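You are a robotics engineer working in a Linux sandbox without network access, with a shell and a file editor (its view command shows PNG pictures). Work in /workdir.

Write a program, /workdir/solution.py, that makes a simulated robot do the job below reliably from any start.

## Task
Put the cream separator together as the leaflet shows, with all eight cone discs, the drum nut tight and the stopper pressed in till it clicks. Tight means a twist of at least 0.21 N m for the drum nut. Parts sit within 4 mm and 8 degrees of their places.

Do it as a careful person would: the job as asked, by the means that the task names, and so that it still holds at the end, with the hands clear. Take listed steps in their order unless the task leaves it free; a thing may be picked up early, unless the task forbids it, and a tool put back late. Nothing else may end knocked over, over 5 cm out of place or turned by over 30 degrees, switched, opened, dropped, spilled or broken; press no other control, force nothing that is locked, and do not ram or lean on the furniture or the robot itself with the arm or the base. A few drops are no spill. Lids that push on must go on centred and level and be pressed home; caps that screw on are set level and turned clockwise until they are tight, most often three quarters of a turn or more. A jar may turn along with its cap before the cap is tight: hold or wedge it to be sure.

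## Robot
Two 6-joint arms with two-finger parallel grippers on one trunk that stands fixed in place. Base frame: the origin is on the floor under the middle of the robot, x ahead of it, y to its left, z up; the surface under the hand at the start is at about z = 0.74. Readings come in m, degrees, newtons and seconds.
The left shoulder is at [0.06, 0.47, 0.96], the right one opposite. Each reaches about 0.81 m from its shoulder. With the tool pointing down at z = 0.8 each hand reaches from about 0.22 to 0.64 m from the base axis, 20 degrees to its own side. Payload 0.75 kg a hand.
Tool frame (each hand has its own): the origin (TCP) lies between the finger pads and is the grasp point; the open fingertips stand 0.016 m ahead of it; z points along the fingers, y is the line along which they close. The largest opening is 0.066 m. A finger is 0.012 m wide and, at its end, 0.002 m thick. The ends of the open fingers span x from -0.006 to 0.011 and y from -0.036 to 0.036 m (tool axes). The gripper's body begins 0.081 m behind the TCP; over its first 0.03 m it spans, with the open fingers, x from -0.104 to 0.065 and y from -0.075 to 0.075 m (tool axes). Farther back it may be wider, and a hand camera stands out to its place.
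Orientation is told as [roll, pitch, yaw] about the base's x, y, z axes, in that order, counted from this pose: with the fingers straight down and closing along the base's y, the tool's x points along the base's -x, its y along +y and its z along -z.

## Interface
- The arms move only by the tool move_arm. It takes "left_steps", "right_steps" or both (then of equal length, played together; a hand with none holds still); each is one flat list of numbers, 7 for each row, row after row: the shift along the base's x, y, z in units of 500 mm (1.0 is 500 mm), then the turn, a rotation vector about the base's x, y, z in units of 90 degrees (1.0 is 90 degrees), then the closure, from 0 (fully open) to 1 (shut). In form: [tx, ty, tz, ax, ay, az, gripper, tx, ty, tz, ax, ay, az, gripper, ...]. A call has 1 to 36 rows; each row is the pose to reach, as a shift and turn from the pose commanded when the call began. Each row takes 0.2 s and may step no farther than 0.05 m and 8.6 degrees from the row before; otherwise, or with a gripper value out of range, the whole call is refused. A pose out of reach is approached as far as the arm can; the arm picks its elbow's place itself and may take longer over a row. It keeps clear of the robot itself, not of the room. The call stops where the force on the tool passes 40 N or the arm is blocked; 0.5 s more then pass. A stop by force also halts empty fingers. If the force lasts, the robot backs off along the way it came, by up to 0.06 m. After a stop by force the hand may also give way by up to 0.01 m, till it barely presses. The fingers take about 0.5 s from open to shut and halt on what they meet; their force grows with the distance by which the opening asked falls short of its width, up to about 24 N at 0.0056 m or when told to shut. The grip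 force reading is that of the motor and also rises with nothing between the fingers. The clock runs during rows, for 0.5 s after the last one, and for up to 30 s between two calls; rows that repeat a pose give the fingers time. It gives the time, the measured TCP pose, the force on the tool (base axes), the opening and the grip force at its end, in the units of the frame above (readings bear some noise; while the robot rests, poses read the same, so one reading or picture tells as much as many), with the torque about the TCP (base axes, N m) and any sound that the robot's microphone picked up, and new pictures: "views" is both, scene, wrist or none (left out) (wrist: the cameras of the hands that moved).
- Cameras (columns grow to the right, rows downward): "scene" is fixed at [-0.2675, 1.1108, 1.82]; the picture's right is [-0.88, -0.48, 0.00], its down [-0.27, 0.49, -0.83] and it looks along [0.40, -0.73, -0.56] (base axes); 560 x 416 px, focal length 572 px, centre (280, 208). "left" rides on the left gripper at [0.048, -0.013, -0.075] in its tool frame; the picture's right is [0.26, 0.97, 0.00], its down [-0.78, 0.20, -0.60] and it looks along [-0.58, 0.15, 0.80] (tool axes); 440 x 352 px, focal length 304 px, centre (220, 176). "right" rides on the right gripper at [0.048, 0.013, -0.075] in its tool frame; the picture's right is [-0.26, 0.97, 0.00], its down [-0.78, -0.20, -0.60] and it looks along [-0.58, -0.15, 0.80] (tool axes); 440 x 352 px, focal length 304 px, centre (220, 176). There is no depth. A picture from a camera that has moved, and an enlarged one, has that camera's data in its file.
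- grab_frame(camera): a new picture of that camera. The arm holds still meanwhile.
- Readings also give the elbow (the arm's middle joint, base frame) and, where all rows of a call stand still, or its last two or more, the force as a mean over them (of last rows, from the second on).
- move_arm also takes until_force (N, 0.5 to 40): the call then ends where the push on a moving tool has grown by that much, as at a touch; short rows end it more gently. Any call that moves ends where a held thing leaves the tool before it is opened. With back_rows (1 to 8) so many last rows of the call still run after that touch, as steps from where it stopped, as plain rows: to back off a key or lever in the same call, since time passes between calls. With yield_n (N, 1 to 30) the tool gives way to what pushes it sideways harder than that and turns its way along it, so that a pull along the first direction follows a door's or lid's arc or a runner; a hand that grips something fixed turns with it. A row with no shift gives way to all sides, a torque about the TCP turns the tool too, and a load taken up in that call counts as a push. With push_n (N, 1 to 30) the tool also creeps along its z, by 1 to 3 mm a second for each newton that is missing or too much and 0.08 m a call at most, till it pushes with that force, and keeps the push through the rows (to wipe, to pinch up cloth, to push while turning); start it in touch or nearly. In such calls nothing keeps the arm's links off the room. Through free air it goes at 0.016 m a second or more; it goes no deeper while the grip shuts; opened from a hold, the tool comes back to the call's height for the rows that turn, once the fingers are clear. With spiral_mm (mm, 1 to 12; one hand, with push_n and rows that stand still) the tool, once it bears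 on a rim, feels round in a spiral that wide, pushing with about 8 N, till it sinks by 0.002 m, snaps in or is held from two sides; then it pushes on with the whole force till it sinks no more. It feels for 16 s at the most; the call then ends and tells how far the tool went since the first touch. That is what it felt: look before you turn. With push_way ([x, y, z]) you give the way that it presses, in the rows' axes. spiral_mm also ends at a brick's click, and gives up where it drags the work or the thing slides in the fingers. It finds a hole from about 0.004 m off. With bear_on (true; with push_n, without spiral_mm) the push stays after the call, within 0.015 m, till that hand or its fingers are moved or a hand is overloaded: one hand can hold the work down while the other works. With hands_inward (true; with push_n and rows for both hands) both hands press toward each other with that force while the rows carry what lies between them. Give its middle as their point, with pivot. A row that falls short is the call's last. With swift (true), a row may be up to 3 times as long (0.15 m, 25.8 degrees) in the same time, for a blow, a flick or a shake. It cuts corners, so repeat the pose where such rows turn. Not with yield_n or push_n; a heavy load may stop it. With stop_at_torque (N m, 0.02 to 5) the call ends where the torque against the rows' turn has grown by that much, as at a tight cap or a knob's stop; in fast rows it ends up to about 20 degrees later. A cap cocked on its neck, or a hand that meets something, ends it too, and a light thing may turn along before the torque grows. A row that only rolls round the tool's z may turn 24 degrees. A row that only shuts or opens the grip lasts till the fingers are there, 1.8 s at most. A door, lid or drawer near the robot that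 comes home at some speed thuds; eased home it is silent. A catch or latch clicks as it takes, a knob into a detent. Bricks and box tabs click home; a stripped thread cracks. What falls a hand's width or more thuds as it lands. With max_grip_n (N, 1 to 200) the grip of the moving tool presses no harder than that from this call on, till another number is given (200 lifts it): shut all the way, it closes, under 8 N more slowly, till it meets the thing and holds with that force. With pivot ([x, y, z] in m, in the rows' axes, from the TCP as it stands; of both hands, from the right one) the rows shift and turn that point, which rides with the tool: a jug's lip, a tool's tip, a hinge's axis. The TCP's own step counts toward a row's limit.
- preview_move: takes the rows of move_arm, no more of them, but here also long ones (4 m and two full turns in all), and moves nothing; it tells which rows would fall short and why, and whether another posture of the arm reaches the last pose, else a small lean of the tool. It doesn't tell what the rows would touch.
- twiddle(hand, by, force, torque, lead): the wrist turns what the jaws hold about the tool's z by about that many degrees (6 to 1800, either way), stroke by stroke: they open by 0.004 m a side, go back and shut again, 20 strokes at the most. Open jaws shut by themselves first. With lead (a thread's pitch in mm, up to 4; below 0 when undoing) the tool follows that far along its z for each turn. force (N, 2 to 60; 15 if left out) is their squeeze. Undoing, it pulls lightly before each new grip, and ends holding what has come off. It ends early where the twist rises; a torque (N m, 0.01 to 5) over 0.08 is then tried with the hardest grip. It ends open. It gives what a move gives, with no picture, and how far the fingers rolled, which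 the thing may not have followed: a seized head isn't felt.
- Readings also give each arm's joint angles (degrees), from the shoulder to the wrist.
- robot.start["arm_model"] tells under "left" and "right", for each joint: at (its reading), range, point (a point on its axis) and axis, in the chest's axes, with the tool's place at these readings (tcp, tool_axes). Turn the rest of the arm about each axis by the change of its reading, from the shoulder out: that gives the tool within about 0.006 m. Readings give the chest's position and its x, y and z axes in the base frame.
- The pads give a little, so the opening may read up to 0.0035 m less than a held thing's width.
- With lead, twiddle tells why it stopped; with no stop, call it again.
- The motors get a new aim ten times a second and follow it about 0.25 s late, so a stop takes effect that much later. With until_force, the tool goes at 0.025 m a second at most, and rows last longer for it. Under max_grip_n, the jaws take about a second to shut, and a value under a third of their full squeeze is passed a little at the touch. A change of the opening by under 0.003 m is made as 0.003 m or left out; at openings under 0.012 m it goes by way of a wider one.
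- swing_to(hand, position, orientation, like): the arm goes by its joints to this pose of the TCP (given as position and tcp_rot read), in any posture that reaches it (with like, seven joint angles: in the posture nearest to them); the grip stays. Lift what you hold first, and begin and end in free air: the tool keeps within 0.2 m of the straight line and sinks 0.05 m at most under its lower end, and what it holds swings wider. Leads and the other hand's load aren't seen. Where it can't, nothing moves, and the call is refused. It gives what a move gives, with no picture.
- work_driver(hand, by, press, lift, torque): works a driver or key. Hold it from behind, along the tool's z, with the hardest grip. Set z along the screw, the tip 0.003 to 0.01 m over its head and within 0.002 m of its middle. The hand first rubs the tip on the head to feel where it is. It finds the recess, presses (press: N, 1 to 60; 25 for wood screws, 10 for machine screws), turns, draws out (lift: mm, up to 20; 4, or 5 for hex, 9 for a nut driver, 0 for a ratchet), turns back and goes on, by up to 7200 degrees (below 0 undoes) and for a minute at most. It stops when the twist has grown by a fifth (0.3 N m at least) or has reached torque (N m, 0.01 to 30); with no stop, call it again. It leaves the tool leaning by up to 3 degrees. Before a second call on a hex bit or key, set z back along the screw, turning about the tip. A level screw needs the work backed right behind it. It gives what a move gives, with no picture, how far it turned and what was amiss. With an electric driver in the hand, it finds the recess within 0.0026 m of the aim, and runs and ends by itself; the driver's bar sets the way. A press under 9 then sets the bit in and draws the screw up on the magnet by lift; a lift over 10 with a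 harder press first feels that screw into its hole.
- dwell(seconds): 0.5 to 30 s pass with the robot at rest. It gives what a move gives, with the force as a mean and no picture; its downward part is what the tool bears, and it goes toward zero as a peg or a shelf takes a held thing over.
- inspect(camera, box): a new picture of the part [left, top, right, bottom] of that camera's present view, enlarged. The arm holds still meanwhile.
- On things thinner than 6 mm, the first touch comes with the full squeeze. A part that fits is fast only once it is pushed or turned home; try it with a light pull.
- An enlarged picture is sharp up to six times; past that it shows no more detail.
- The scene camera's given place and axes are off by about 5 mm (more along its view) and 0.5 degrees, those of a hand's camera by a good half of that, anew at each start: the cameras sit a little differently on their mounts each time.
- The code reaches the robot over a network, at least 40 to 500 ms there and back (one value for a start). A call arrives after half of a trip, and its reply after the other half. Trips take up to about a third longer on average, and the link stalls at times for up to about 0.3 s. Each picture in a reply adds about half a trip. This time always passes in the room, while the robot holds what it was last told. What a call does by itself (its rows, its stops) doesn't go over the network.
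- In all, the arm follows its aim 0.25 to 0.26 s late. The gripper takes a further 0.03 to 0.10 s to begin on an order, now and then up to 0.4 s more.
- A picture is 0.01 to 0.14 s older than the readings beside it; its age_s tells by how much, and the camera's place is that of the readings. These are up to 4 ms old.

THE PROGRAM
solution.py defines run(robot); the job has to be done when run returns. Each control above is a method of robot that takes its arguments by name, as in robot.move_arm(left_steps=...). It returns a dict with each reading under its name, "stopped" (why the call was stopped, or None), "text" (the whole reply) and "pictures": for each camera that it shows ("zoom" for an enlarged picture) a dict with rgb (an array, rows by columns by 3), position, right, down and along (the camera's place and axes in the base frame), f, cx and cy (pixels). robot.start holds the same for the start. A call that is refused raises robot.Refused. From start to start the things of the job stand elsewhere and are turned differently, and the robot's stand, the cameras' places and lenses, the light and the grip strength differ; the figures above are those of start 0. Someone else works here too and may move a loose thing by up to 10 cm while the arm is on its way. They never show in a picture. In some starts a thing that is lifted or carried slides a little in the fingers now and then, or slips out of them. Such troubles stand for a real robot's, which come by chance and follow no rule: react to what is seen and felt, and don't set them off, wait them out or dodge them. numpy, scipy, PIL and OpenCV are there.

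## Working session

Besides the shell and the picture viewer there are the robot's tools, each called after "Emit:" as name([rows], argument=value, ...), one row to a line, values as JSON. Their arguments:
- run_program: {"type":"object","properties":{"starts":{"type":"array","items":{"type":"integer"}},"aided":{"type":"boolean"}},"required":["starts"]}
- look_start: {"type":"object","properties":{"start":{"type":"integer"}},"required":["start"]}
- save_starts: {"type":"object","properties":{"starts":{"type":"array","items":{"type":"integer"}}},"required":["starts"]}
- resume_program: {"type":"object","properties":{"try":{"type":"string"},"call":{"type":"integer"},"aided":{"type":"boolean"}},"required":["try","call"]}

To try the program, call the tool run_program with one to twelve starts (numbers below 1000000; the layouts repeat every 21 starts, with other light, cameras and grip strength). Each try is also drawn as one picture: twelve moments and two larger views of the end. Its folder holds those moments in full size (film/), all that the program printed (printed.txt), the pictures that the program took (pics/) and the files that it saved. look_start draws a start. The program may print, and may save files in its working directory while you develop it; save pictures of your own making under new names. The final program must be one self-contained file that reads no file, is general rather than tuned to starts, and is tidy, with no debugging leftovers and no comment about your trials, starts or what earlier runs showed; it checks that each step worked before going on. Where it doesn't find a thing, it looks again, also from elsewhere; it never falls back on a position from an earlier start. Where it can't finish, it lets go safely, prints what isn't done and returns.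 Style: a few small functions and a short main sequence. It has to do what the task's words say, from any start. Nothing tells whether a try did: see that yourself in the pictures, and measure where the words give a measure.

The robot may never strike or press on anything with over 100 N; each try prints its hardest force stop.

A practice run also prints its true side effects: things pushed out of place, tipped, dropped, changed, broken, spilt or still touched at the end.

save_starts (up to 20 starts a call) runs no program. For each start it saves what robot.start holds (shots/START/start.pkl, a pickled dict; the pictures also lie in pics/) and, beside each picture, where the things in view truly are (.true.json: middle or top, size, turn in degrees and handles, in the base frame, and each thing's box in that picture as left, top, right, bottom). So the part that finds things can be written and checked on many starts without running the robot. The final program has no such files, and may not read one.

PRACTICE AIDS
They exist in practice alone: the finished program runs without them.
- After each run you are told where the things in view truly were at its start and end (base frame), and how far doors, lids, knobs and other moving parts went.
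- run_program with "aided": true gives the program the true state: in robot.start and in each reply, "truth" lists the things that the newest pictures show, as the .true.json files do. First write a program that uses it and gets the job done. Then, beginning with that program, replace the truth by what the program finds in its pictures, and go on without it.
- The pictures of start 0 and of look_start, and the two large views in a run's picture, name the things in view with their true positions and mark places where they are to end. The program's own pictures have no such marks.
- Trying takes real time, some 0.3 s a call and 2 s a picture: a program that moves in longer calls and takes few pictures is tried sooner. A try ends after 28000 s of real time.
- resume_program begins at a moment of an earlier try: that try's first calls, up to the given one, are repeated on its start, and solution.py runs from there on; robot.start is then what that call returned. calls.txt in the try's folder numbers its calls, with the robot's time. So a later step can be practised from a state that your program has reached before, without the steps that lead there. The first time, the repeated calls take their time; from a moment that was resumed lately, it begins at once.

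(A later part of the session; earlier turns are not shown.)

View /tmp/map.png

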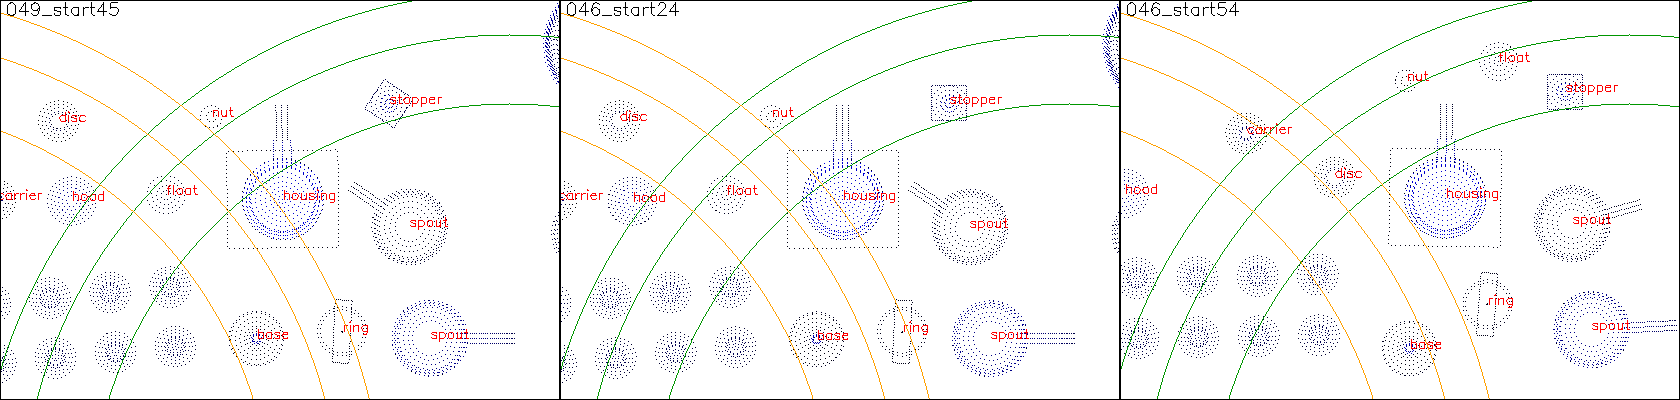

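```bash
cd /workdir; wc -l src/*.py; ls runs | tail -20; cat dev/mk.sh
```

```text
   83 src/a_head.py
   44 src/b_kin.py
  241 src/c_arm.py
  234 src/d_parts.py
  291 src/e_vision.py
  161 src/f_plan.py
  251 src/g_bench.py
  215 src/h_plan.py
  374 src/i_work.py
  103 src/j_job.py
 1997 total
042_start3
042_start6
043_start12
043_start17
043_start3
043_start36
044_start10
045_start10
046_start24
046_start54
046_start57
046_start59
047_start27
047_start36
047_start45
047_start57
048_start36
048_start45
049_start36
049_start45
#!/bin/bash
# mk.sh runfile LAST [try tag]
cd /workdir
{ cat src/*.py; echo; echo "DRAW=${DRAW:-True};LAST=$2;FIRST=${FIRST:-0}"; if [ -n "$3" ]; then echo "RESUME='$(ls -d /workdir/runs/$3*)/ck_$4.pkl'"; else echo "RESUME=None"; fi; cat dev/wrap.py dev/$1.py; } > solution.py
python3 -m py_compile solution.py
[ -n "$3" ] && grep -h "CHECKPOINT $4 " runs/$3*/log.txt; ls -d runs/$3* | tail -1
```

```bash
cd /workdir; cat src/a_head.py src/b_kin.py src/c_arm.py
```

```text
"""Puts the cream separator together.

The hand cameras find every part by fitting its outline to the pictures. The same fits calibrate the soft arms.
Each part is then picked, measured in the hand, set in its place and checked there.
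"""
import contextlib
import copy
import dataclasses
import functools
import itertools
from dataclasses import dataclass

import cv2
import numpy as np
from scipy.spatial import ConvexHull
from scipy.spatial.transform import Rotation

MM, DEG = 1e-3, np.pi / 180
TABLE = 0.74
X, Y, Z = np.eye(3)


class Trouble(Exception):
    """A step did not work."""


# ---------------------------------------------------------------- geometry

def turn(vector):
    return cv2.Rodrigues(np.asarray(vector, float))[0]


def turn_between(start, end):
    return cv2.Rodrigues(end[:3, :3] @ start[:3, :3].T)[0].ravel()


def frame(position=(0, 0, 0), rotation=np.eye(3)):
    pose = np.eye(4)
    pose[:3, :3], pose[:3, 3] = rotation, position
    return pose


def nudged(pose, shift, spin=(0, 0, 0)):
    return frame(pose[:3, 3] + shift, turn(spin) @ pose[:3, :3])


def between(start, end, part):
    return nudged(start, part * (end[:3, 3] - start[:3, 3]), part * turn_between(start, end))


def strides(start, end, length, angle):
    """How many steps of at most this length and angle lie between two poses."""
    return max(np.linalg.norm(end[:3, 3] - start[:3, 3]) / length, np.linalg.norm(turn_between(start, end)) / angle)


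def apply(pose, points):
    return points @ pose[:3, :3].T + pose[:3, 3]


def inverse(pose):
    return frame(-pose[:3, :3].T @ pose[:3, 3], pose[:3, :3].T)


def unit(vectors):
    return vectors / (np.linalg.norm(vectors, axis=-1, keepdims=True) + 1e-12)


def wrap(angle, period=2 * np.pi):
    return (angle + period / 2) % period - period / 2


def heading(angle):
    return np.array([np.cos(angle), np.sin(angle), 0.0])


def bearing(vector):
    return np.arctan2(vector[1], vector[0])


def pointing(yaw, tilt=0.0, roll=0.0):
    """Tool axes with the fingers down, leant by tilt towards the direction yaw and by roll to its left."""
    return turn(yaw * Z) @ turn(-tilt * Y) @ turn(roll * X) @ np.diag([-1.0, 1, -1])


# ---------------------------------------------------------------- kinematics

LINKS = np.array([[0, 0, 0], [0.06, 0, 0.3], [0, 0, 0.3], [0, 0, 0], [0, 0, 0], [0, 0, 0.1997]])
AXES = np.array([Z, Y, Y, Z, Y, Z])
LOWEST = np.array([-120, -95, 33, -120, 13, -168]) * DEG
HIGHEST = np.array([120, 68, 170, 120, 119, 168]) * DEG


def chain(joints, shoulder):
    """Each joint's axis and place, and the tool's pose."""
    place, rotation, axes, places = shoulder, np.eye(3), [], []
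    for angle, axis, link in zip(joints, AXES, LINKS):
        axes.append(rotation @ axis)
        places.append(place)
        rotation = rotation @ turn(angle * axis)
        place = place + rotation @ link
    return np.array(axes), np.array(places), frame(place, rotation)


def solve(pose, shoulder):
    """Joint angles for a tool pose, elbow up. Beyond the reach the elbow comes out straight."""
    upper, fore, crook = np.linalg.norm(LINKS[1]), LINKS[2, 2], np.arctan2(LINKS[1, 0], LINKS[1, 2])
    wrist = pose[:3, 3] - pose[:3, 2] * LINKS[5, 2] - shoulder
    elbow = np.arccos(np.clip((wrist @ wrist - upper ** 2 - fore ** 2) / (2 * upper * fore), -1, 1))
    lean = np.arctan2(np.hypot(*wrist[:2]), wrist[2]) - np.arctan2(fore * np.sin(elbow), upper + fore * np.cos(elbow))
    hand = (turn(bearing(wrist) * Z) @ turn((lean + elbow) * Y)).T @ pose[:3, :3]
    return np.array([bearing(wrist), lean - crook, elbow + crook, np.arctan2(hand[1, 2], hand[0, 2]),
                     np.arccos(np.clip(hand[2, 2], -1, 1)), np.arctan2(hand[2, 1], -hand[2, 0])])


def within_limits(joints):
    return bool(np.all((joints > LOWEST) & (joints < HIGHEST)))


def gravity_torques(axes, places, tool):
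    masses = ((0.8, places[1] + 0.7 * (places[2] - places[1]), 2), (0.7, places[2] + 0.6 * (places[3] - places[2]), 3),
              (0.9, places[3] + 0.08 * tool[:3, 2], 6))
    torques = np.zeros(6)
    for mass, centre, borne_by in masses:
        lever = centre - places
        torques[:borne_by] += (9.81 * mass * (axes[:, 1] * lever[:, 0] - axes[:, 0] * lever[:, 1]))[:borne_by]
    return torques


# ---------------------------------------------------------------- estimation

class Filter:
    """One Gaussian over the errors of both arms and the poses of all things."""

    def __init__(self):
        self.mean, self.cov = np.zeros(0), np.zeros((0, 0))

    def add(self, spread):
        slots = np.arange(len(self.mean), len(self.mean) + len(spread))
        self.mean, self.cov = np.pad(self.mean, (0, len(spread))), np.pad(self.cov, (0, len(spread)))
        self.forget(slots, spread)
        return slots

    def forget(self, slots, spread, keep=0.0):
        self.mean[slots] *= keep
        self.cov[slots] *= keep
        self.cov[:, slots] *= keep
        self.cov[slots, slots] += (1 - keep ** 2) * np.square(spread)

    def update(self, jacobian, prior, change, posterior):
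        gain = np.linalg.solve(prior, jacobian @ self.cov).T
        self.mean += gain @ change
        self.cov -= gain @ (prior - posterior) @ gain.T
        self.cov = (self.cov + self.cov.T) / 2


# ---------------------------------------------------------------- arms

FULL_GAP, REACH = 0.066, 0.585
FRICTION = np.array([0.17, 0.2, 0.5, 0.17, 0.1, 0.37]) * DEG
STICTION, SOFTNESS = 0.3 * DEG, np.array([0, 0.15, 0.16, 0.35, 0.35, 0]) * DEG
DRIFT = np.array([0.06, 0.06, 0.08, 0.15, 0.15, 0.15]) * DEG


class Arm:
    """One arm: its calibration, and moves that allow for the friction in its joints."""

    def __init__(self, robot, name, belief):
        self.robot, self.name, self.belief = robot, name, belief
        self.side = 1 if name == "right" else -1
        self.shoulder = np.array([0.06, -0.47 * self.side, 0.96])
        self.zero = belief.add(np.array([1, 1, 1, 2, 2, 4]) * DEG)
        self.sag = belief.add(np.array([0, 0.05, 0.1, 0.3, 0.3, 0]) * DEG)
        self.drift = belief.add(DRIFT)
        self.foot = belief.add(np.full(3, 1.5 * MM))
        self.mount = belief.add([3 * MM] * 3 + [0.3 * DEG] * 3)
        self.visited = np.zeros(6)
        self.read(robot.start)
        self.lens = inverse(chain(self.joints, self.shoulder)[2]) @ camera_pose(robot.start["pictures"][name])
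        self.slack, self.closure, self.retreat = np.zeros(6), 0.0, Z
        self.aim = self.command(self.joints)

    def read(self, reply):
        roll, pitch, yaw = np.radians(reply[self.name + "_tcp_rot"])
        self.joints = solve(frame(reply[self.name + "_position"], pointing(yaw, -pitch, roll)), self.shoulder)
        self.gap, self.reply = reply[self.name + "_finger_gap"], reply
        self.visit(self.joints)

    def force(self):
        return np.array(self.reply[self.name + "_ft_force"])

    def visit(self, joints):
        """The part of the joints' error that depends on posture fades with the way from where it was seen."""
        self.belief.forget(self.drift, DRIFT, keep=np.exp(-np.abs(joints - self.visited).sum() / 1.5))
        self.visited = joints

    def error(self, joints):
        mean = self.belief.mean
        return mean[self.zero] + mean[self.drift] + mean[self.sag] * gravity_torques(*chain(joints, self.shoulder))

    def tool(self, joints=None):
        """The tool's true pose at these joint readings."""
        joints = self.joints if joints is None else joints
        return chain(joints + self.error(joints), self.shoulder + self.belief.mean[self.foot])[2]

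    def camera_in_tool(self):
        mount = self.belief.mean[self.mount]
        return nudged(self.lens, mount[:3], mount[3:])

    def joints_for(self, pose):
        joints = solve(pose, self.shoulder + self.belief.mean[self.foot])
        return joints - self.error(joints - self.belief.mean[self.zero])

    def jacobian(self, point, slots, joints=None):
        """How a frame that rides with the tool at this point moves with the state; slots hold its own error."""
        joints = self.joints if joints is None else joints
        axes, places, tool = chain(joints + self.error(joints), self.shoulder + self.belief.mean[self.foot])
        by_joint = np.hstack([np.cross(axes, point - places), axes]).T
        result = np.zeros((6, len(self.belief.mean)))
        result[:, self.zero] = result[:, self.drift] = by_joint
        result[:, self.sag] = by_joint * gravity_torques(*chain(joints, self.shoulder))
        result[:3, self.foot] = np.eye(3)
        result[:, slots] = np.kron(np.eye(2), tool[:3, :3])
        return result

    def friction(self, joints):
        band = FRICTION.copy()
        band[1] += 0.07 * DEG * abs(gravity_torques(*chain(joints, self.shoulder))[1])
        return band

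    def command(self, joints, lead=0.0):
        """The pose to ask for, so that the soft joints come to these readings and have a lead to spare."""
        return chain(joints + lead + self.slack - SOFTNESS * gravity_torques(*chain(joints, self.shoulder)), self.shoulder)[2]

    def lead(self):
        """By how much each joint is asked to go further than it is."""
        return solve(self.aim, self.shoulder) - solve(self.command(self.joints), self.shoulder)

    def send(self, aims, **options):
        """Runs through commanded poses, and tells whether it got to the last."""
        aims = [between(start, end, part) for start, end in zip([self.aim, *aims], aims)
                for part in np.linspace(0, 1, int(strides(start, end, 46 * MM, 8 * DEG)) + 2)[1:]]
        if len(aims) > 36:
            return self.send(aims[:24], **options) and self.send(aims[24:], **options)
        rows = [[*(aim[:3, 3] - self.aim[:3, 3]) / 0.5, *turn_between(self.aim, aim) / (90 * DEG), self.closure]
                for aim in aims]
        try:
            self.read(self.robot.move_arm(**{self.name + "_steps": np.ravel(rows).tolist()}, **options))
        except self.robot.Refused as refusal:
            raise Trouble(f"a move was refused: {refusal}") from None
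        stop, short = self.reply["stopped"], "out of reach" in self.reply["text"]
        self.aim = self.command(self.joints) if stop or short else aims[-1]
        if stop and "torque" not in stop:
            raise Trouble(f"the {self.name} arm stopped: {stop}")
        return not (stop or short)

    def stay(self, rows=1, **options):
        self.send([self.aim] * rows, **options)

    def play(self, path, touching=False, **options):
        """Runs through joint readings, aiming ahead of each by the friction, and tells whether it got through.

        Where the aim lies further ahead than friction explains, that is taken for sag, or in touch for a push.
        """
        for first in range(0, len(path), 36):
            furthest, band, travel, aims = self.joints, self.friction(path[-1]), np.zeros(6), []
            lead = np.clip(self.lead(), -band - STICTION, band + STICTION)
            self.slack += 0 if touching else self.lead() - lead
            for goal in path[first:first + 36]:
                step = goal - furthest
                moving = (step * lead > 0) | (np.abs(step) > 0.3 * band)
                ahead = 0.8 * band if touching else np.maximum(np.sign(step) * lead, 0.8 * band)
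                lead = np.where(moving, np.sign(step) * ahead, lead)
                travel = np.where(moving, np.where(step * travel > 0, travel, 0) + step, travel)
                furthest = np.where(moving, goal, furthest)
                aims.append(self.command(goal, lead))
            if not self.send(aims, **options):
                return False
            made = np.abs(travel) - np.sign(travel) * (goal - self.joints)
            slid = (made > np.maximum(0.6 * np.abs(travel), 2.5 * STICTION)) & (not touching)
            self.slack += slid * (self.lead() - np.sign(travel) * band)
        return True

    def ease(self):
        """Stops pushing on what the tool touches."""
        self.play([self.joints], touching=True)

    def bear_down(self, pose, point):
        """Presses down with a point of the tool, harder and harder, till something clicks, and tells whether it did.

        The joints are asked for as much more as they will give, so that the tool does not wander from the pose.
        """
        bias, floor, pose = np.zeros(6), pose[2, 3] - 4 * MM, pose.copy()
        for force in range(4, 50, 2):
            pose[2, 3] = self.tool()[2, 3]
            goal = self.joints_for(pose)
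            bias += 0.7 * (goal - self.joints)
            give = SOFTNESS * force * self.jacobian(apply(pose, point), self.mount)[2, self.zero]
            self.send([self.command(goal + bias - give)] * 2)
            clicked = "snap" in self.reply["text"] or "click" in self.reply["text"]
            if clicked or self.tool()[2, 3] < floor or np.linalg.norm(self.force()) > 36:
                break
        self.send([between(self.aim, self.command(goal), part) for part in easing(3)])
        return clicked

    def straight(self, pose, step=10 * MM, **options):
        """Moves the tool along a straight line."""
        start = self.tool()
        parts = easing(strides(start, pose, step, 5 * DEG))
        self.play([self.joints_for(between(start, pose, part)) for part in parts], **options)

    def rise(self, level):
        """Lifts the tool along its line of retreat to a level, drawing it in where the reach asks for it."""
        start = self.tool()[2, 3]
        parts = easing(max(level - start, 0) / (12 * MM))
        self.play([self.raised(self.joints, start + part * (level - start), self.retreat) for part in parts])

    def raised(self, joints, level, way=Z):
        pose = self.tool(joints)
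        pose[:3, 3] += max(level - pose[2, 3], 0) * way
        wrist = pose[:3, 3] - pose[:3, 2] * LINKS[5, 2] - self.shoulder
        pose[:2, 3] -= wrist[:2] * max(0, 1 - np.sqrt(max(REACH ** 2 - wrist[2] ** 2, 0.04)) / np.hypot(*wrist[:2]))
        return self.joints_for(pose)

    def settle(self, pose, point=(0, 0, 0), across=0.7 * MM, upward=1.5 * MM, tries=5):
        """Brings a point of the tool's frame to where the pose has it, moving only the joints that pay."""
        scale = 1 / np.array([across, across, upward, 1.2 * DEG, 1.2 * DEG, 2.5 * DEG])
        for _ in range(tries):
            tool, band, lead = self.tool(), self.friction(self.joints), self.lead()
            here = apply(tool, np.array(point))
            error = scale * np.concatenate([apply(pose, np.array(point)) - here, turn_between(tool, pose)])
            slopes = scale[:, None] * self.jacobian(here, self.mount)[:, self.zero]
            if error @ error < 1.5:
                return
            if abs(self.force()[2]) > 15:
                return self.ease()
            best, least = None, error @ error
            for chosen in itertools.product((0, 1), repeat=6):
                step = np.linalg.lstsq(slopes * chosen, error, rcond=None)[0] * chosen
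                slack = np.clip(band - np.sign(step) * lead, 0, None)
                scatter = np.linalg.norm(slopes, axis=0) * (0.04 * DEG + 0.15 * slack) * chosen
                cost = np.sum((error - slopes @ step) ** 2) + scatter @ scatter
                if cost < least:
                    best, least = step, cost
            if best is None:
                return
            self.play([self.joints + best * min(1, 6 * DEG / np.abs(best).max())])

    def grip(self, gap, **options):
        self.closure = float(np.clip(1 - gap / FULL_GAP, 0, 1))
        self.stay(2, **options)

    def sweep(self, start, goal, step=28 * MM):
        """Rows that ease from one set of joint readings to another."""
        probes = [chain(start + (goal - start) * part, self.shoulder)[2] for part in np.linspace(0, 1, 7)]
        rows = max(strides(a, b, step, 6 * DEG) for a, b in zip(probes, probes[1:]))
        return [start + (goal - start) * part for part in easing(6 * rows)]


def easing(rows):
    """Parts of a way, no longer than one in so many, with a gentle start and end."""
    speeds = np.concatenate([[0.5], np.ones(int(rows)), [0.5, 0.15]])
    return np.cumsum(speeds) / speeds.sum()


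def camera_pose(picture):
    left, _, right = np.linalg.svd(np.column_stack([picture["right"], picture["down"], picture["along"]]))
    return frame(picture["position"], left @ right)
```

```bash
cd /workdir; cat src/d_parts.py src/f_plan.py
```

```text
# ---------------------------------------------------------------- the parts

@dataclass(eq=False)
class Kind:
    """A turned part. Lengths are in mm from the middle of its foot."""
    profile: list       # (radius, height) from the foot over the top inwards
    rims: list = ()     # the corners of the profile that show best from above
    paint: tuple = ()   # a place (radius, height) and the range of hue, saturation and brightness there
    grip: tuple = ()    # where the pads go (radius, height), how far over their tips, and the width there
    rest: float = 0     # height of the foot over the table where it is kept
    stand: str = None   # what it is kept on
    rods: list = ()     # straight edges and pipes: (start, end, radius)
    topples: bool = False
    flare: float = 0    # by how much its wall leans out where the pads go
    boxy: bool = False  # whether only its rims are round
    wobble: tuple = (3, 4, 2)   # by how many degrees it may turn in the fingers, about the tool's axes

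    def __post_init__(self):
        self.profile, self.grip, self.rest = np.array(self.profile) * MM, np.array(self.grip) * MM, self.rest * MM
        self.shell = np.vstack([self.profile[1::-1] - [MM, 0], self.profile])
        self.rods = [(np.array(a) * MM, np.array(b) * MM, radius * MM) for a, b, radius in self.rods]
        self.radius, self.height = self.profile.max(axis=0)
        slopes = unit(np.diff(self.profile, axis=0))
        sharp = np.concatenate([[True], (slopes[1:] * slopes[:-1]).sum(axis=1) < 0.87, [True]])
        self.corners = self.profile[self.rims if self.boxy else sharp & (self.profile[:, 0] > MM)]
        self.skin = surface(self.profile, self.rods)
        outside = self.profile[:max(self.profile[:, 0].argmax(), 1) + 1] + [BERTH, 0]
        below = [(a - drop * Z, b - drop * Z + BERTH * X, radius + BERTH) for a, b, radius in self.rods for drop in (0, 0.04, 0.08)]
        self.berth = surface(outside, below) if self.topples else self.skin[:0]
        self.tall = len(self.grip) > 0 and self.grip[0] == 0 and self.height > 1.2 * self.radius
        self.slender = self.tall and self.height > 5 * self.radius

    def fallen(self):
        """Its pose as it lies on the longest edge of its hull, with its middle over the origin."""
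        hull = self.profile[ConvexHull(self.profile).vertices]
        low, high = max(((a, b) for a, b in zip(hull, np.roll(hull, -1, axis=0)) if b[1] > a[1]),
                        key=lambda edge: edge[1][1] - edge[0][1])
        rotation = turn(bearing(high - low) * Y)
        return frame(-rotation[0, 2] * self.height / 2 * X - (rotation[2, ::2] @ low) * Z, rotation)


TIP, PAD, BERTH = 15.5 * MM, 3.5 * MM, 12 * MM


def surface(profile, rods):
    """Points all over a turned surface and its rods."""
    rings = [ring for a, b in zip(profile, profile[1:]) for ring in np.linspace(a, b, int(np.linalg.norm(b - a) / (9 * MM)) + 2)]
    return np.vstack([circle(radius, height, int(900 * radius) + 3) for radius, height in rings]
                     + [dotted(a, b, 24)[0] + radius * side for a, b, radius in rods for side in (Y, Z, -Y)])


def pinch(kind):
    """Where the pads hold a part, in the tool's frame."""
    return np.array([PAD, 0, TIP - kind.grip[2]])


def circle(radius, height, count):
    angles = np.arange(count) * 2 * np.pi / count
    return np.column_stack([radius * np.cos(angles), radius * np.sin(angles), np.full(count, height)])


def dotted(start, end, most=12):
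    count = int(np.clip(np.linalg.norm(end - start) / (3 * MM), 1, most))
    return start + np.outer((np.arange(count) + 0.5) / count, end - start), np.tile((end - start) / count, (count, 1))


def line(points, radius=0):
    return [(a, b, radius) for a, b in zip(points, points[1:])]


def oblong(length, width, height):
    return line([(x * length / 2, y * width / 2, height) for x, y in ((1, 1), (-1, 1), (-1, -1), (1, -1), (1, 1))])


RED, ORANGE = ((-20, 18), (0.5, 1), (0.1, 1)), ((15, 42), (0.5, 1), (0.4, 1))
YELLOW, BLUE = ((36, 64), (0.45, 1), (0.2, 1)), ((-160, -115), (0.35, 1), (0.1, 1))
PALE, BLACK = ((-180, 180), (0, 0.3), (0.3, 1)), ((-180, 180), (0, 1), (0, 0.35))
BY_WALL = (3, 4, 6)
CRANK = line([(50, 0, 78), (85, 0, 78)], 12.6) + line([(83, 0, 19), (135, 0, 19)], 8.3)

KINDS = {
    "housing": Kind([(58, 12), (47, 21), (47, 86), (57, 100), (57, 114), (48, 114), (48, 124), (45.7, 124),
                     (45.7, 105), (18.2, 105), (18.2, 110), (0, 110)], [4, 6, 7], (52, 114, RED),
                    rods=oblong(139, 159, 9) + CRANK),
    "bowl": Kind([(54, 0), (54, 10), (77.3, 30), (84, 45), (87.3, 60), (89.6, 78), (92, 86.3), (87.4, 88.5), (85, 60),
                  (81, 44), (73, 30), (60, 20), (40, 14), (11.5, 12), (11.5, 29.7), (8, 29.7)], [6, 7],
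                 (89.5, 88.3, PALE), grip=(88, 76, 12, 5.7), topples=True, flare=8 * DEG, wobble=BY_WALL),
    "skim milk spout": Kind([(54, 0), (54, 72), (49.7, 72), (49.7, 79), (46.6, 79), (46.6, 69), (51, 69), (51, 60.5),
                             (24.7, 69.2), (24.7, 66.2)], [1, 4, 8], (51, 72, PALE), grip=(50.3, 71, 6, 7.5),
                            rods=line([(56, 0, 59.4), (100, 0, 52), (122, 0, 34)], 7), topples=True, wobble=BY_WALL),
    "cream spout": Kind([(54, 0), (54, 25.7), (49.7, 25.7), (49.7, 32.7), (46.6, 32.7), (46.6, 22.8), (51, 22.8), (51, 11),
                         (20.8, 19.7), (20.8, 16.7)], [1, 4, 8], (51, 25.7, YELLOW), grip=(50.3, 24.5, 6, 7.5),
                        rods=line([(56, 0, 17.2), (85, 0, 15.2), (103, 0, 9.2)], 7), topples=True, wobble=BY_WALL),
    "float chamber": Kind([(54, 0), (54, 33.8), (49.7, 33.8), (49.7, 40.6), (46.6, 40.6), (46.6, 30.8), (51, 30.8),
                           (51, 12.1), (33.3, 12.1), (33.3, 17.5), (31.1, 17.5), (31.1, 12.1), (2.5, 12.1)], [1, 4, 9],
                          (20, 12.1, PALE), grip=(50.3, 32, 8, 7.5), topples=True, wobble=BY_WALL),
    "drum base": Kind([(39, 0), (39, 19), (36.6, 19), (36.6, 8), (17.7, 8), (10.1, 21), (6.9, 21), (6.9, 94), (5.9, 95),
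                       (4.7, 95), (4.7, 60)], [1, 2, 4, 9], (26, 8, PALE), grip=(0, 75, 12, 13.8)),
    "drum hood": Kind([(34.5, 0), (34.5, 37.1), (18.8, 56), (18.8, 75), (7.7, 75), (7.7, 72)], [1, 3, 4],
                      (13, 75, PALE), grip=(0, 67, 8, 37.6)),
    "cone disc": Kind([(29, 0), (29, 1.6), (15, 17.5), (11.5, 17.5), (11.5, 16)], [1, 3], (22, 9.6, PALE),
                      grip=(0, 0.8, 6, 58), rest=22, stand="peg"),
    "disc carrier": Kind([(29, 0), (29, 1.6), (15, 17.5), (9.9, 17.5), (9.9, 57), (8.9, 58), (7.4, 58), (7.4, 30)],
                         [1, 4, 6], (22, 9.6, PALE), grip=(0, 44, 12, 19.8)),
    "necked disc": Kind([(29, 0), (29, 1.6), (14, 17.4), (14, 37.8), (11.5, 37.8), (11.5, 17)], [1, 3, 4],
                        (22, 9, BLUE), grip=(0, 30, 8, 28)),
    "sealing ring": Kind([(35, 0), (35, 4), (31, 4), (31, 0)], [1, 2], (33, 4, RED), grip=(33, 2, 3, 4),
                         rest=12, stand="bar", wobble=BY_WALL),
    "float": Kind([(27, 0), (27, 17), (0, 18)], [1], (15, 18, ORANGE), grip=(0, 13, 5, 54)),
    "stopper": Kind([(5.9, 0), (5.9, 83), (11.7, 83), (11.7, 100), (0, 100)], [3], (5, 100, BLACK),
                    grip=(0, 95, 8, 23.4), rest=4.7, stand="block", wobble=(0.4, 4, 0.4)),
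    "drum nut": Kind([(15.6, 0), (15.6, 11.4), (7, 11.4), (7, 0)], [1, 2], (11, 11.4, YELLOW), grip=(0, 8.7, 4, 31.2)),
    "peg": Kind([(13.6, 12), (13.6, 38), (9.4, 38), (9.4, 42.4), (0, 42.4)], [1]),
    "block": Kind([(25, 0), (25, 35), (6.8, 35)], [2], rods=oblong(50, 50, 35), boxy=True),
    "bar": Kind([(1, 11), (1, 12)], rods=oblong(90, 24, 12)),
}


def hidden(points, eye, profile):
    """Which points a turned surface hides from the eye."""
    ray, length = unit(eye - points), np.linalg.norm(eye - points, axis=1, keepdims=True)
    (radius, height), (widening, rise) = profile[:-1].T, np.diff(profile, axis=0).T
    rise = np.where(np.abs(rise) < 1e-6, 1e-6, rise)
    wall, slope = radius + widening / rise * (points[:, 2:] - height), widening / rise * ray[:, 2:]
    a = (ray[:, :2] ** 2).sum(axis=1, keepdims=True) - slope ** 2 + 1e-12
    b = (points[:, :2] * ray[:, :2]).sum(axis=1, keepdims=True) - wall * slope
    root = b * b - a * ((points[:, :2] ** 2).sum(axis=1, keepdims=True) - wall ** 2)
    hit = np.zeros(len(points), bool)
    for sign in (1, -1):
        way = (sign * np.sqrt(np.abs(root)) - b) / a
        part = (points[:, 2:] + way * ray[:, 2:] - height) / rise
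        hit |= ((root > 0) & (way > 0.6 * MM) & (way < length) & (part >= 0) & (part <= 1)).any(axis=1)
    return hit


def turned_edges(kind, eye):
    """Points on the rims and the silhouette, each with the step along its edge."""
    edges = []
    for radius, height in kind.corners:
        points = circle(radius, height, int(250 * np.sqrt(radius) * np.clip(0.22 / np.linalg.norm(eye - height * Z), 1, 1.7)))
        edges.append((points, np.cross(Z, points) * 2 * np.pi / len(points)))
    for (r0, z0), (r1, z1) in () if kind.boxy else zip(kind.profile, kind.profile[1:]):
        cosine = (r0 + (r1 - r0) * (eye[2] - z0) / (z1 - z0)) / np.hypot(*eye[:2]) if abs(z1 - z0) > 3 * MM else 1
        for sign in (1, -1) if abs(cosine) < 0.95 else ():
            side = heading(bearing(eye) + sign * np.arccos(cosine))
            edges.append(dotted(r0 * side + z0 * Z, r1 * side + z1 * Z))
    return edges


def rod_edges(rods, eye):
    edges = []
    for start, end, radius in rods:
        side = radius * unit(np.cross(end - start, eye - start))
        edges += [dotted(start + sign * side, end + sign * side) for sign in ((1, -1) if radius else (1,))]
    return edges


class Thing:
    """A part and what is known of its pose, which is told in the tool's frame while an arm holds it."""

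    def __init__(self, name, pose, belief):
        self.name, self.kind, self.belief = name, KINDS.get(name), belief
        self.slots, self.base, self.holder, self.stand = belief.add(np.zeros(6)), pose, None, None
        self.rods, self.missed = [], False

    def suppose(self, pose, shift, spin=(0.2, 0.2, 5), holder=None):
        """Starts afresh from a guess that may be off by shift (mm) and spin (degrees)."""
        self.base, self.holder = pose, holder
        self.belief.forget(self.slots, np.concatenate([np.multiply(shift, MM), np.multiply(spin, DEG)]))

    def play(self, shift, spin):
        """The changes of its pose, one in each column, if it shifts (mm) and spins (degrees) where it is held."""
        changes = np.diag(np.concatenate([np.multiply(shift, MM), np.multiply(spin, DEG)]))
        if self.holder:
            changes[:3] += np.cross(changes[3:].T, self.local()[:3, 3] - pinch(self.kind)).T
        return changes

    def doubt(self, shift, spin=(0, 0, 0)):
        """Allows for its having moved by shift (mm) and spin (degrees)."""
        changes = self.play(shift, spin)
        self.belief.cov[np.ix_(self.slots, self.slots)] += changes @ changes.T

    def local(self):
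        change = self.belief.mean[self.slots]
        return nudged(self.base, change[:3], change[3:])

    def pose(self):
        return self.holder.tool() @ self.local() if self.holder else self.local()

    def place(self):
        return self.pose()[:3, 3]

    def middle(self):
        return apply(self.pose(), 0.6 * self.kind.height * Z)

    def yaw(self):
        return bearing(self.pose()[:3, 0])

    def level(self):
        """The height of its foot over the table."""
        return self.place()[2] - TABLE

    def lean(self):
        return np.arccos(min(self.pose()[2, 2], 1))

    def highest(self):
        """The level of the highest point of its foot."""
        return self.level() + self.kind.profile[0, 0] * np.sin(self.lean())

    def stance(self):
        """Its pose, but for its turn about its own axis."""
        return frame(self.place(), turn(self.lean() * unit(np.cross(Z, self.pose()[:3, 2]))))

    def jacobian(self):
        if self.holder:
            return self.holder.jacobian(self.place(), self.slots)
        return np.eye(len(self.belief.mean))[self.slots]

    def skin(self):
        return apply(self.pose(), self.kind.skin)

    def edges(self, eye):
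        return (turned_edges(self.kind, eye) if self.kind else []) + rod_edges(self.rods, eye)

    def hides(self, points, eye):
        back = inverse(self.pose())
        points, eye = apply(back, points), apply(back, eye)
        ray, middle = unit(eye - points), self.kind.height / 2 * Z
        near = np.linalg.norm(np.cross(middle - points, ray), axis=1) < np.hypot(self.kind.radius, middle[2])
        if near.any():
            near[near] = hidden(points[near], eye, self.kind.shell)
        return near



# ---------------------------------------------------------------- keeping clear

def brick(*spans):
    return solid(np.array(list(itertools.product(*spans))) * MM)


HAND = [brick((-25, 25), (-75, 75), (-100, -78)), brick((20, 65), (-30, 30), (-100, -72)),
        brick((-106, -20), (-30, 30), (-145, -95)), brick((-32, 32), (-35, 35), (-235, -95))]
PLATFORM = np.array([[x, y, 0.84] for x in (0.177, 0.15, 0.12, 0.09) for y in np.arange(-0.9, 0.9, 0.015)])


def distances(bodies, points):
    return np.array([(planes[:, :3] @ points.T + planes[:, 3:]).max(axis=0).min(initial=0.1) for _, planes in bodies])


def room(arm, joints, gap, points, load=(), own=np.zeros((0, 3))):
    """How far the fingers and their load, and how far hand and forearm are from the points and the table."""
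    _, places, tool = chain(joints + arm.belief.mean[arm.zero], arm.shoulder)
    points = apply(inverse(tool), np.vstack([points, own]))
    foreign = np.arange(len(points)) < len(points) - len(own)
    sizes = np.einsum("ij,ij->i", points, points)
    tips = distances(fingers(round(gap, 3)), points[foreign & (sizes < 0.11 ** 2)])
    tips = np.concatenate([tips, distances(load, points[sizes < 0.22 ** 2])])
    floor = [apply(tool, corners)[:, 2].min() - TABLE - 4 * MM for corners, _ in HAND]
    body = np.minimum(distances(HAND, points[(sizes < 0.27 ** 2) & (points[:, 2] < -0.03)]), floor)
    wrist, elbow = apply(inverse(tool), places[[3, 2]])
    far = points[points[:, 2] < -0.08] - wrist
    along = np.clip(far @ (elbow - wrist) / 0.3 ** 2, 0, 1)
    forearm = np.linalg.norm(far - np.outer(along, elbow - wrist), axis=1).min(initial=0.2) - 0.05
    return tips, np.append(body, forearm)


def clearance(arm, joints, gap, points, load=()):
    return min(part.min() for part in room(arm, joints, gap, points, load))


def strain(joints):
    """A cost that grows towards the joints' limits."""
    slack = np.minimum(joints - LOWEST, HIGHEST - joints)
    return np.sum((3 * DEG / (slack + 2 * DEG)) ** 2) + 0.1 * joints[3] ** 2 + 0.02 / joints[4] ** 2 if slack.min() > 0 else np.inf


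def crowding(tips, body):
    """A cost that grows as the hand nears things."""
    if tips.min() < -1 * MM or body.min() < 0:
        return np.inf
    return np.sum((3 * MM / (tips + 3 * MM)) ** 2) + np.sum((14 * MM / (body + 2 * MM)) ** 2)


def detours(arm, goal, lowest, attempt):
    """Pairs of postures to pass on the way to the goal: ever higher over its ends, then scattered about those."""
    levels, chance = np.arange(lowest, 1.3, 0.04), np.random.default_rng(attempt)
    plain = levels[:0] if attempt else levels
    for level, scatter in [*zip(plain, 0 * plain), *zip(chance.choice(levels, 150), np.linspace(3, 20, 150) * DEG)]:
        stops = [arm.raised(end, level) if arm.tool(end)[2, 3] < level else end for end in (arm.joints, goal)]
        stops += scatter * chance.standard_normal((2, 6)) * [1, 0.7, 0.7, 1, 1, 4]
        yield np.clip(stops, np.minimum(LOWEST, [arm.joints, goal]), np.maximum(HIGHEST, [arm.joints, goal]))


def route(arm, goal, points, load=(), attempt=0):
    """Rows to the goal that keep clear of the points; near its ends the way may be as narrow as it is there."""
    def space(joints):
        return np.append(np.concatenate(room(arm, joints, arm.gap, points, load)), arm.tool(joints)[2, 3] - TABLE)

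    def shortfall(joints):
        ways = [np.linalg.norm(arm.tool(joints)[:3, 3] - end[:3, 3]) + 0.1 * np.linalg.norm(turn_between(arm.tool(joints), end))
                for end in ends]
        needed = np.min([np.minimum(gap - 3 * MM + 0.2 * way, 30 * MM) for gap, way in zip(gaps, ways)], axis=0)
        return max(((needed - space(joints)) / (np.maximum(needed, 0) + 6 * MM)).max(), 0)

    ends, gaps = [arm.tool(), arm.tool(goal)], [space(arm.joints), space(goal)]
    hang = max([0, *(-(corners @ ends[0][2, :3]).min() for corners, _ in load)])
    far = np.linalg.norm((ends[1] - ends[0])[:2, 3]) > 0.1
    best, least = None, 0.85
    for stops in detours(arm, goal, TABLE + 0.13 + hang if far else min(end[2, 3] for end in ends), attempt):
        stops = [arm.joints, *stops, goal]
        rows = [row for start, end in zip(stops, stops[1:]) if np.any(start != end) for row in arm.sweep(start, end)]
        if all(shortfall(row) < least for row in rows[::4] + rows):
            best, least = rows, max(map(shortfall, rows), default=0) - 0.05
        if least < 0.05:
            break
    if best is None:
        raise Trouble(f"the {arm.name} arm has no clear way")
    return best


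def travel(arm, goal, points, load=()):
    """Takes an arm to these joint readings. Where it does not get through, it tries another way."""
    for attempt in range(3):
        try:
            if arm.play(route(arm, goal, points, load, attempt)):
                arm.retreat = Z
                return
        except Trouble as trouble:
            print(trouble)
    raise Trouble(f"the {arm.name} arm does not get there")


# ---------------------------------------------------------------- choosing a hold

TILTS = np.array([-55, -48, -40, -30, -20, -10, 0, 10, 20, 30, 38, 45, 50, 55, 65, 78]) * DEG
AZIMUTHS = np.arange(0, 360, 12) * DEG


def hand_on(kind, tilt, side, azimuth, slant=0.0):
    """The tool's pose from the foot of a part that it holds; side tells which wall a pinch takes."""
    pads = frame((0, side * kind.grip[0], kind.grip[1]), turn(-side * kind.flare * X) @ pointing(0, tilt))
    return frame(rotation=turn(azimuth * Z) @ turn(-slant * Y)) @ pads @ frame(-pinch(kind))


def on_lying(pose, kind, tilt):
    """The tool's pose for holding a part that lies like that from above."""
    return pose @ hand_on(kind, tilt, 1, np.pi * (tilt < 0))


def opening(kind):
    return min(kind.grip[3] + 16 * MM, FULL_GAP)


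def digging(pose, gap):
    """How far the fingertips would be under the table's top, beyond just touching it."""
    tips = apply(pose, np.vstack([finger_section(gap, side, 0) for side in (1, -1)]))
    return max(TABLE - 1 * MM - tips[:, 2].min(), 0)


def foot_unseen(kind, tilt):
    """Whether the hand's camera misses the foot of a slender part, and with it how that leans in the fingers."""
    return kind.slender and abs(tilt) > 15 * DEG and tilt > -45 * DEG


def hold_costs(arm, kind, stance, lift, gap, points, slant=0.0):
    """The cost of each hold (tilt, side, azimuth) on a part that stands like that and is lifted off its place."""
    costs = np.full((len(TILTS), 2, len(AZIMUTHS)), np.inf)
    own = apply(stance, kind.skin[np.hypot(*kind.skin[:, :2].T) < kind.radius + MM])
    points = points[np.linalg.norm(points - stance[:3, 3], axis=1) < 0.55]
    for (i, tilt), (j, side), (k, azimuth) in itertools.product(
            enumerate(TILTS), enumerate((1, -1) if kind.grip[0] else (1,)), enumerate(AZIMUTHS)):
        pose = stance @ hand_on(kind, tilt, side, azimuth, slant)
        if within_limits(solve(pose, arm.shoulder) + [0, 0, 8 * DEG, 0, 0, 0]) and digging(pose, gap) < kind.grip[2]:
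            low, high = arm.joints_for(pose), arm.joints_for(nudged(pose, lift * Z))
            leaning = (1.6 if kind.tall else 0.4) * (tilt + slant) ** 2 + 3 * (tilt > 60 * DEG)
            cost = max(strain(low), strain(high)) + leaning + 0.02 * low[5] ** 2 + digging(pose, gap) / MM
            if cost < np.inf:
                costs[i, j, k] = cost + crowding(*room(arm, low, gap, points, own=own))
    return costs


def best_hold(taking, putting, turned=None, pipe=None):
    """The least cost of taking and putting, with its tilt, side and both azimuths.

    The hand keeps away from a pipe that points that way, and turns by as much as the part is to be turned.
    """
    if pipe is not None:
        taking = np.where(np.abs(wrap(AZIMUTHS + np.array([[90], [-90]]) * DEG - pipe)) < 30 * DEG, np.inf, taking)
    total = taking[..., :, None] + putting[..., None, :]
    if turned is not None:
        total = np.where(np.abs(wrap(AZIMUTHS - AZIMUTHS[:, None] - turned)) > AZIMUTHS[1] * 0.51, np.inf, total)
    i, j, take, put = np.unravel_index(total.argmin(), total.shape)
    return total.min(), TILTS[i], (1, -1)[j], AZIMUTHS[take], AZIMUTHS[put]
```

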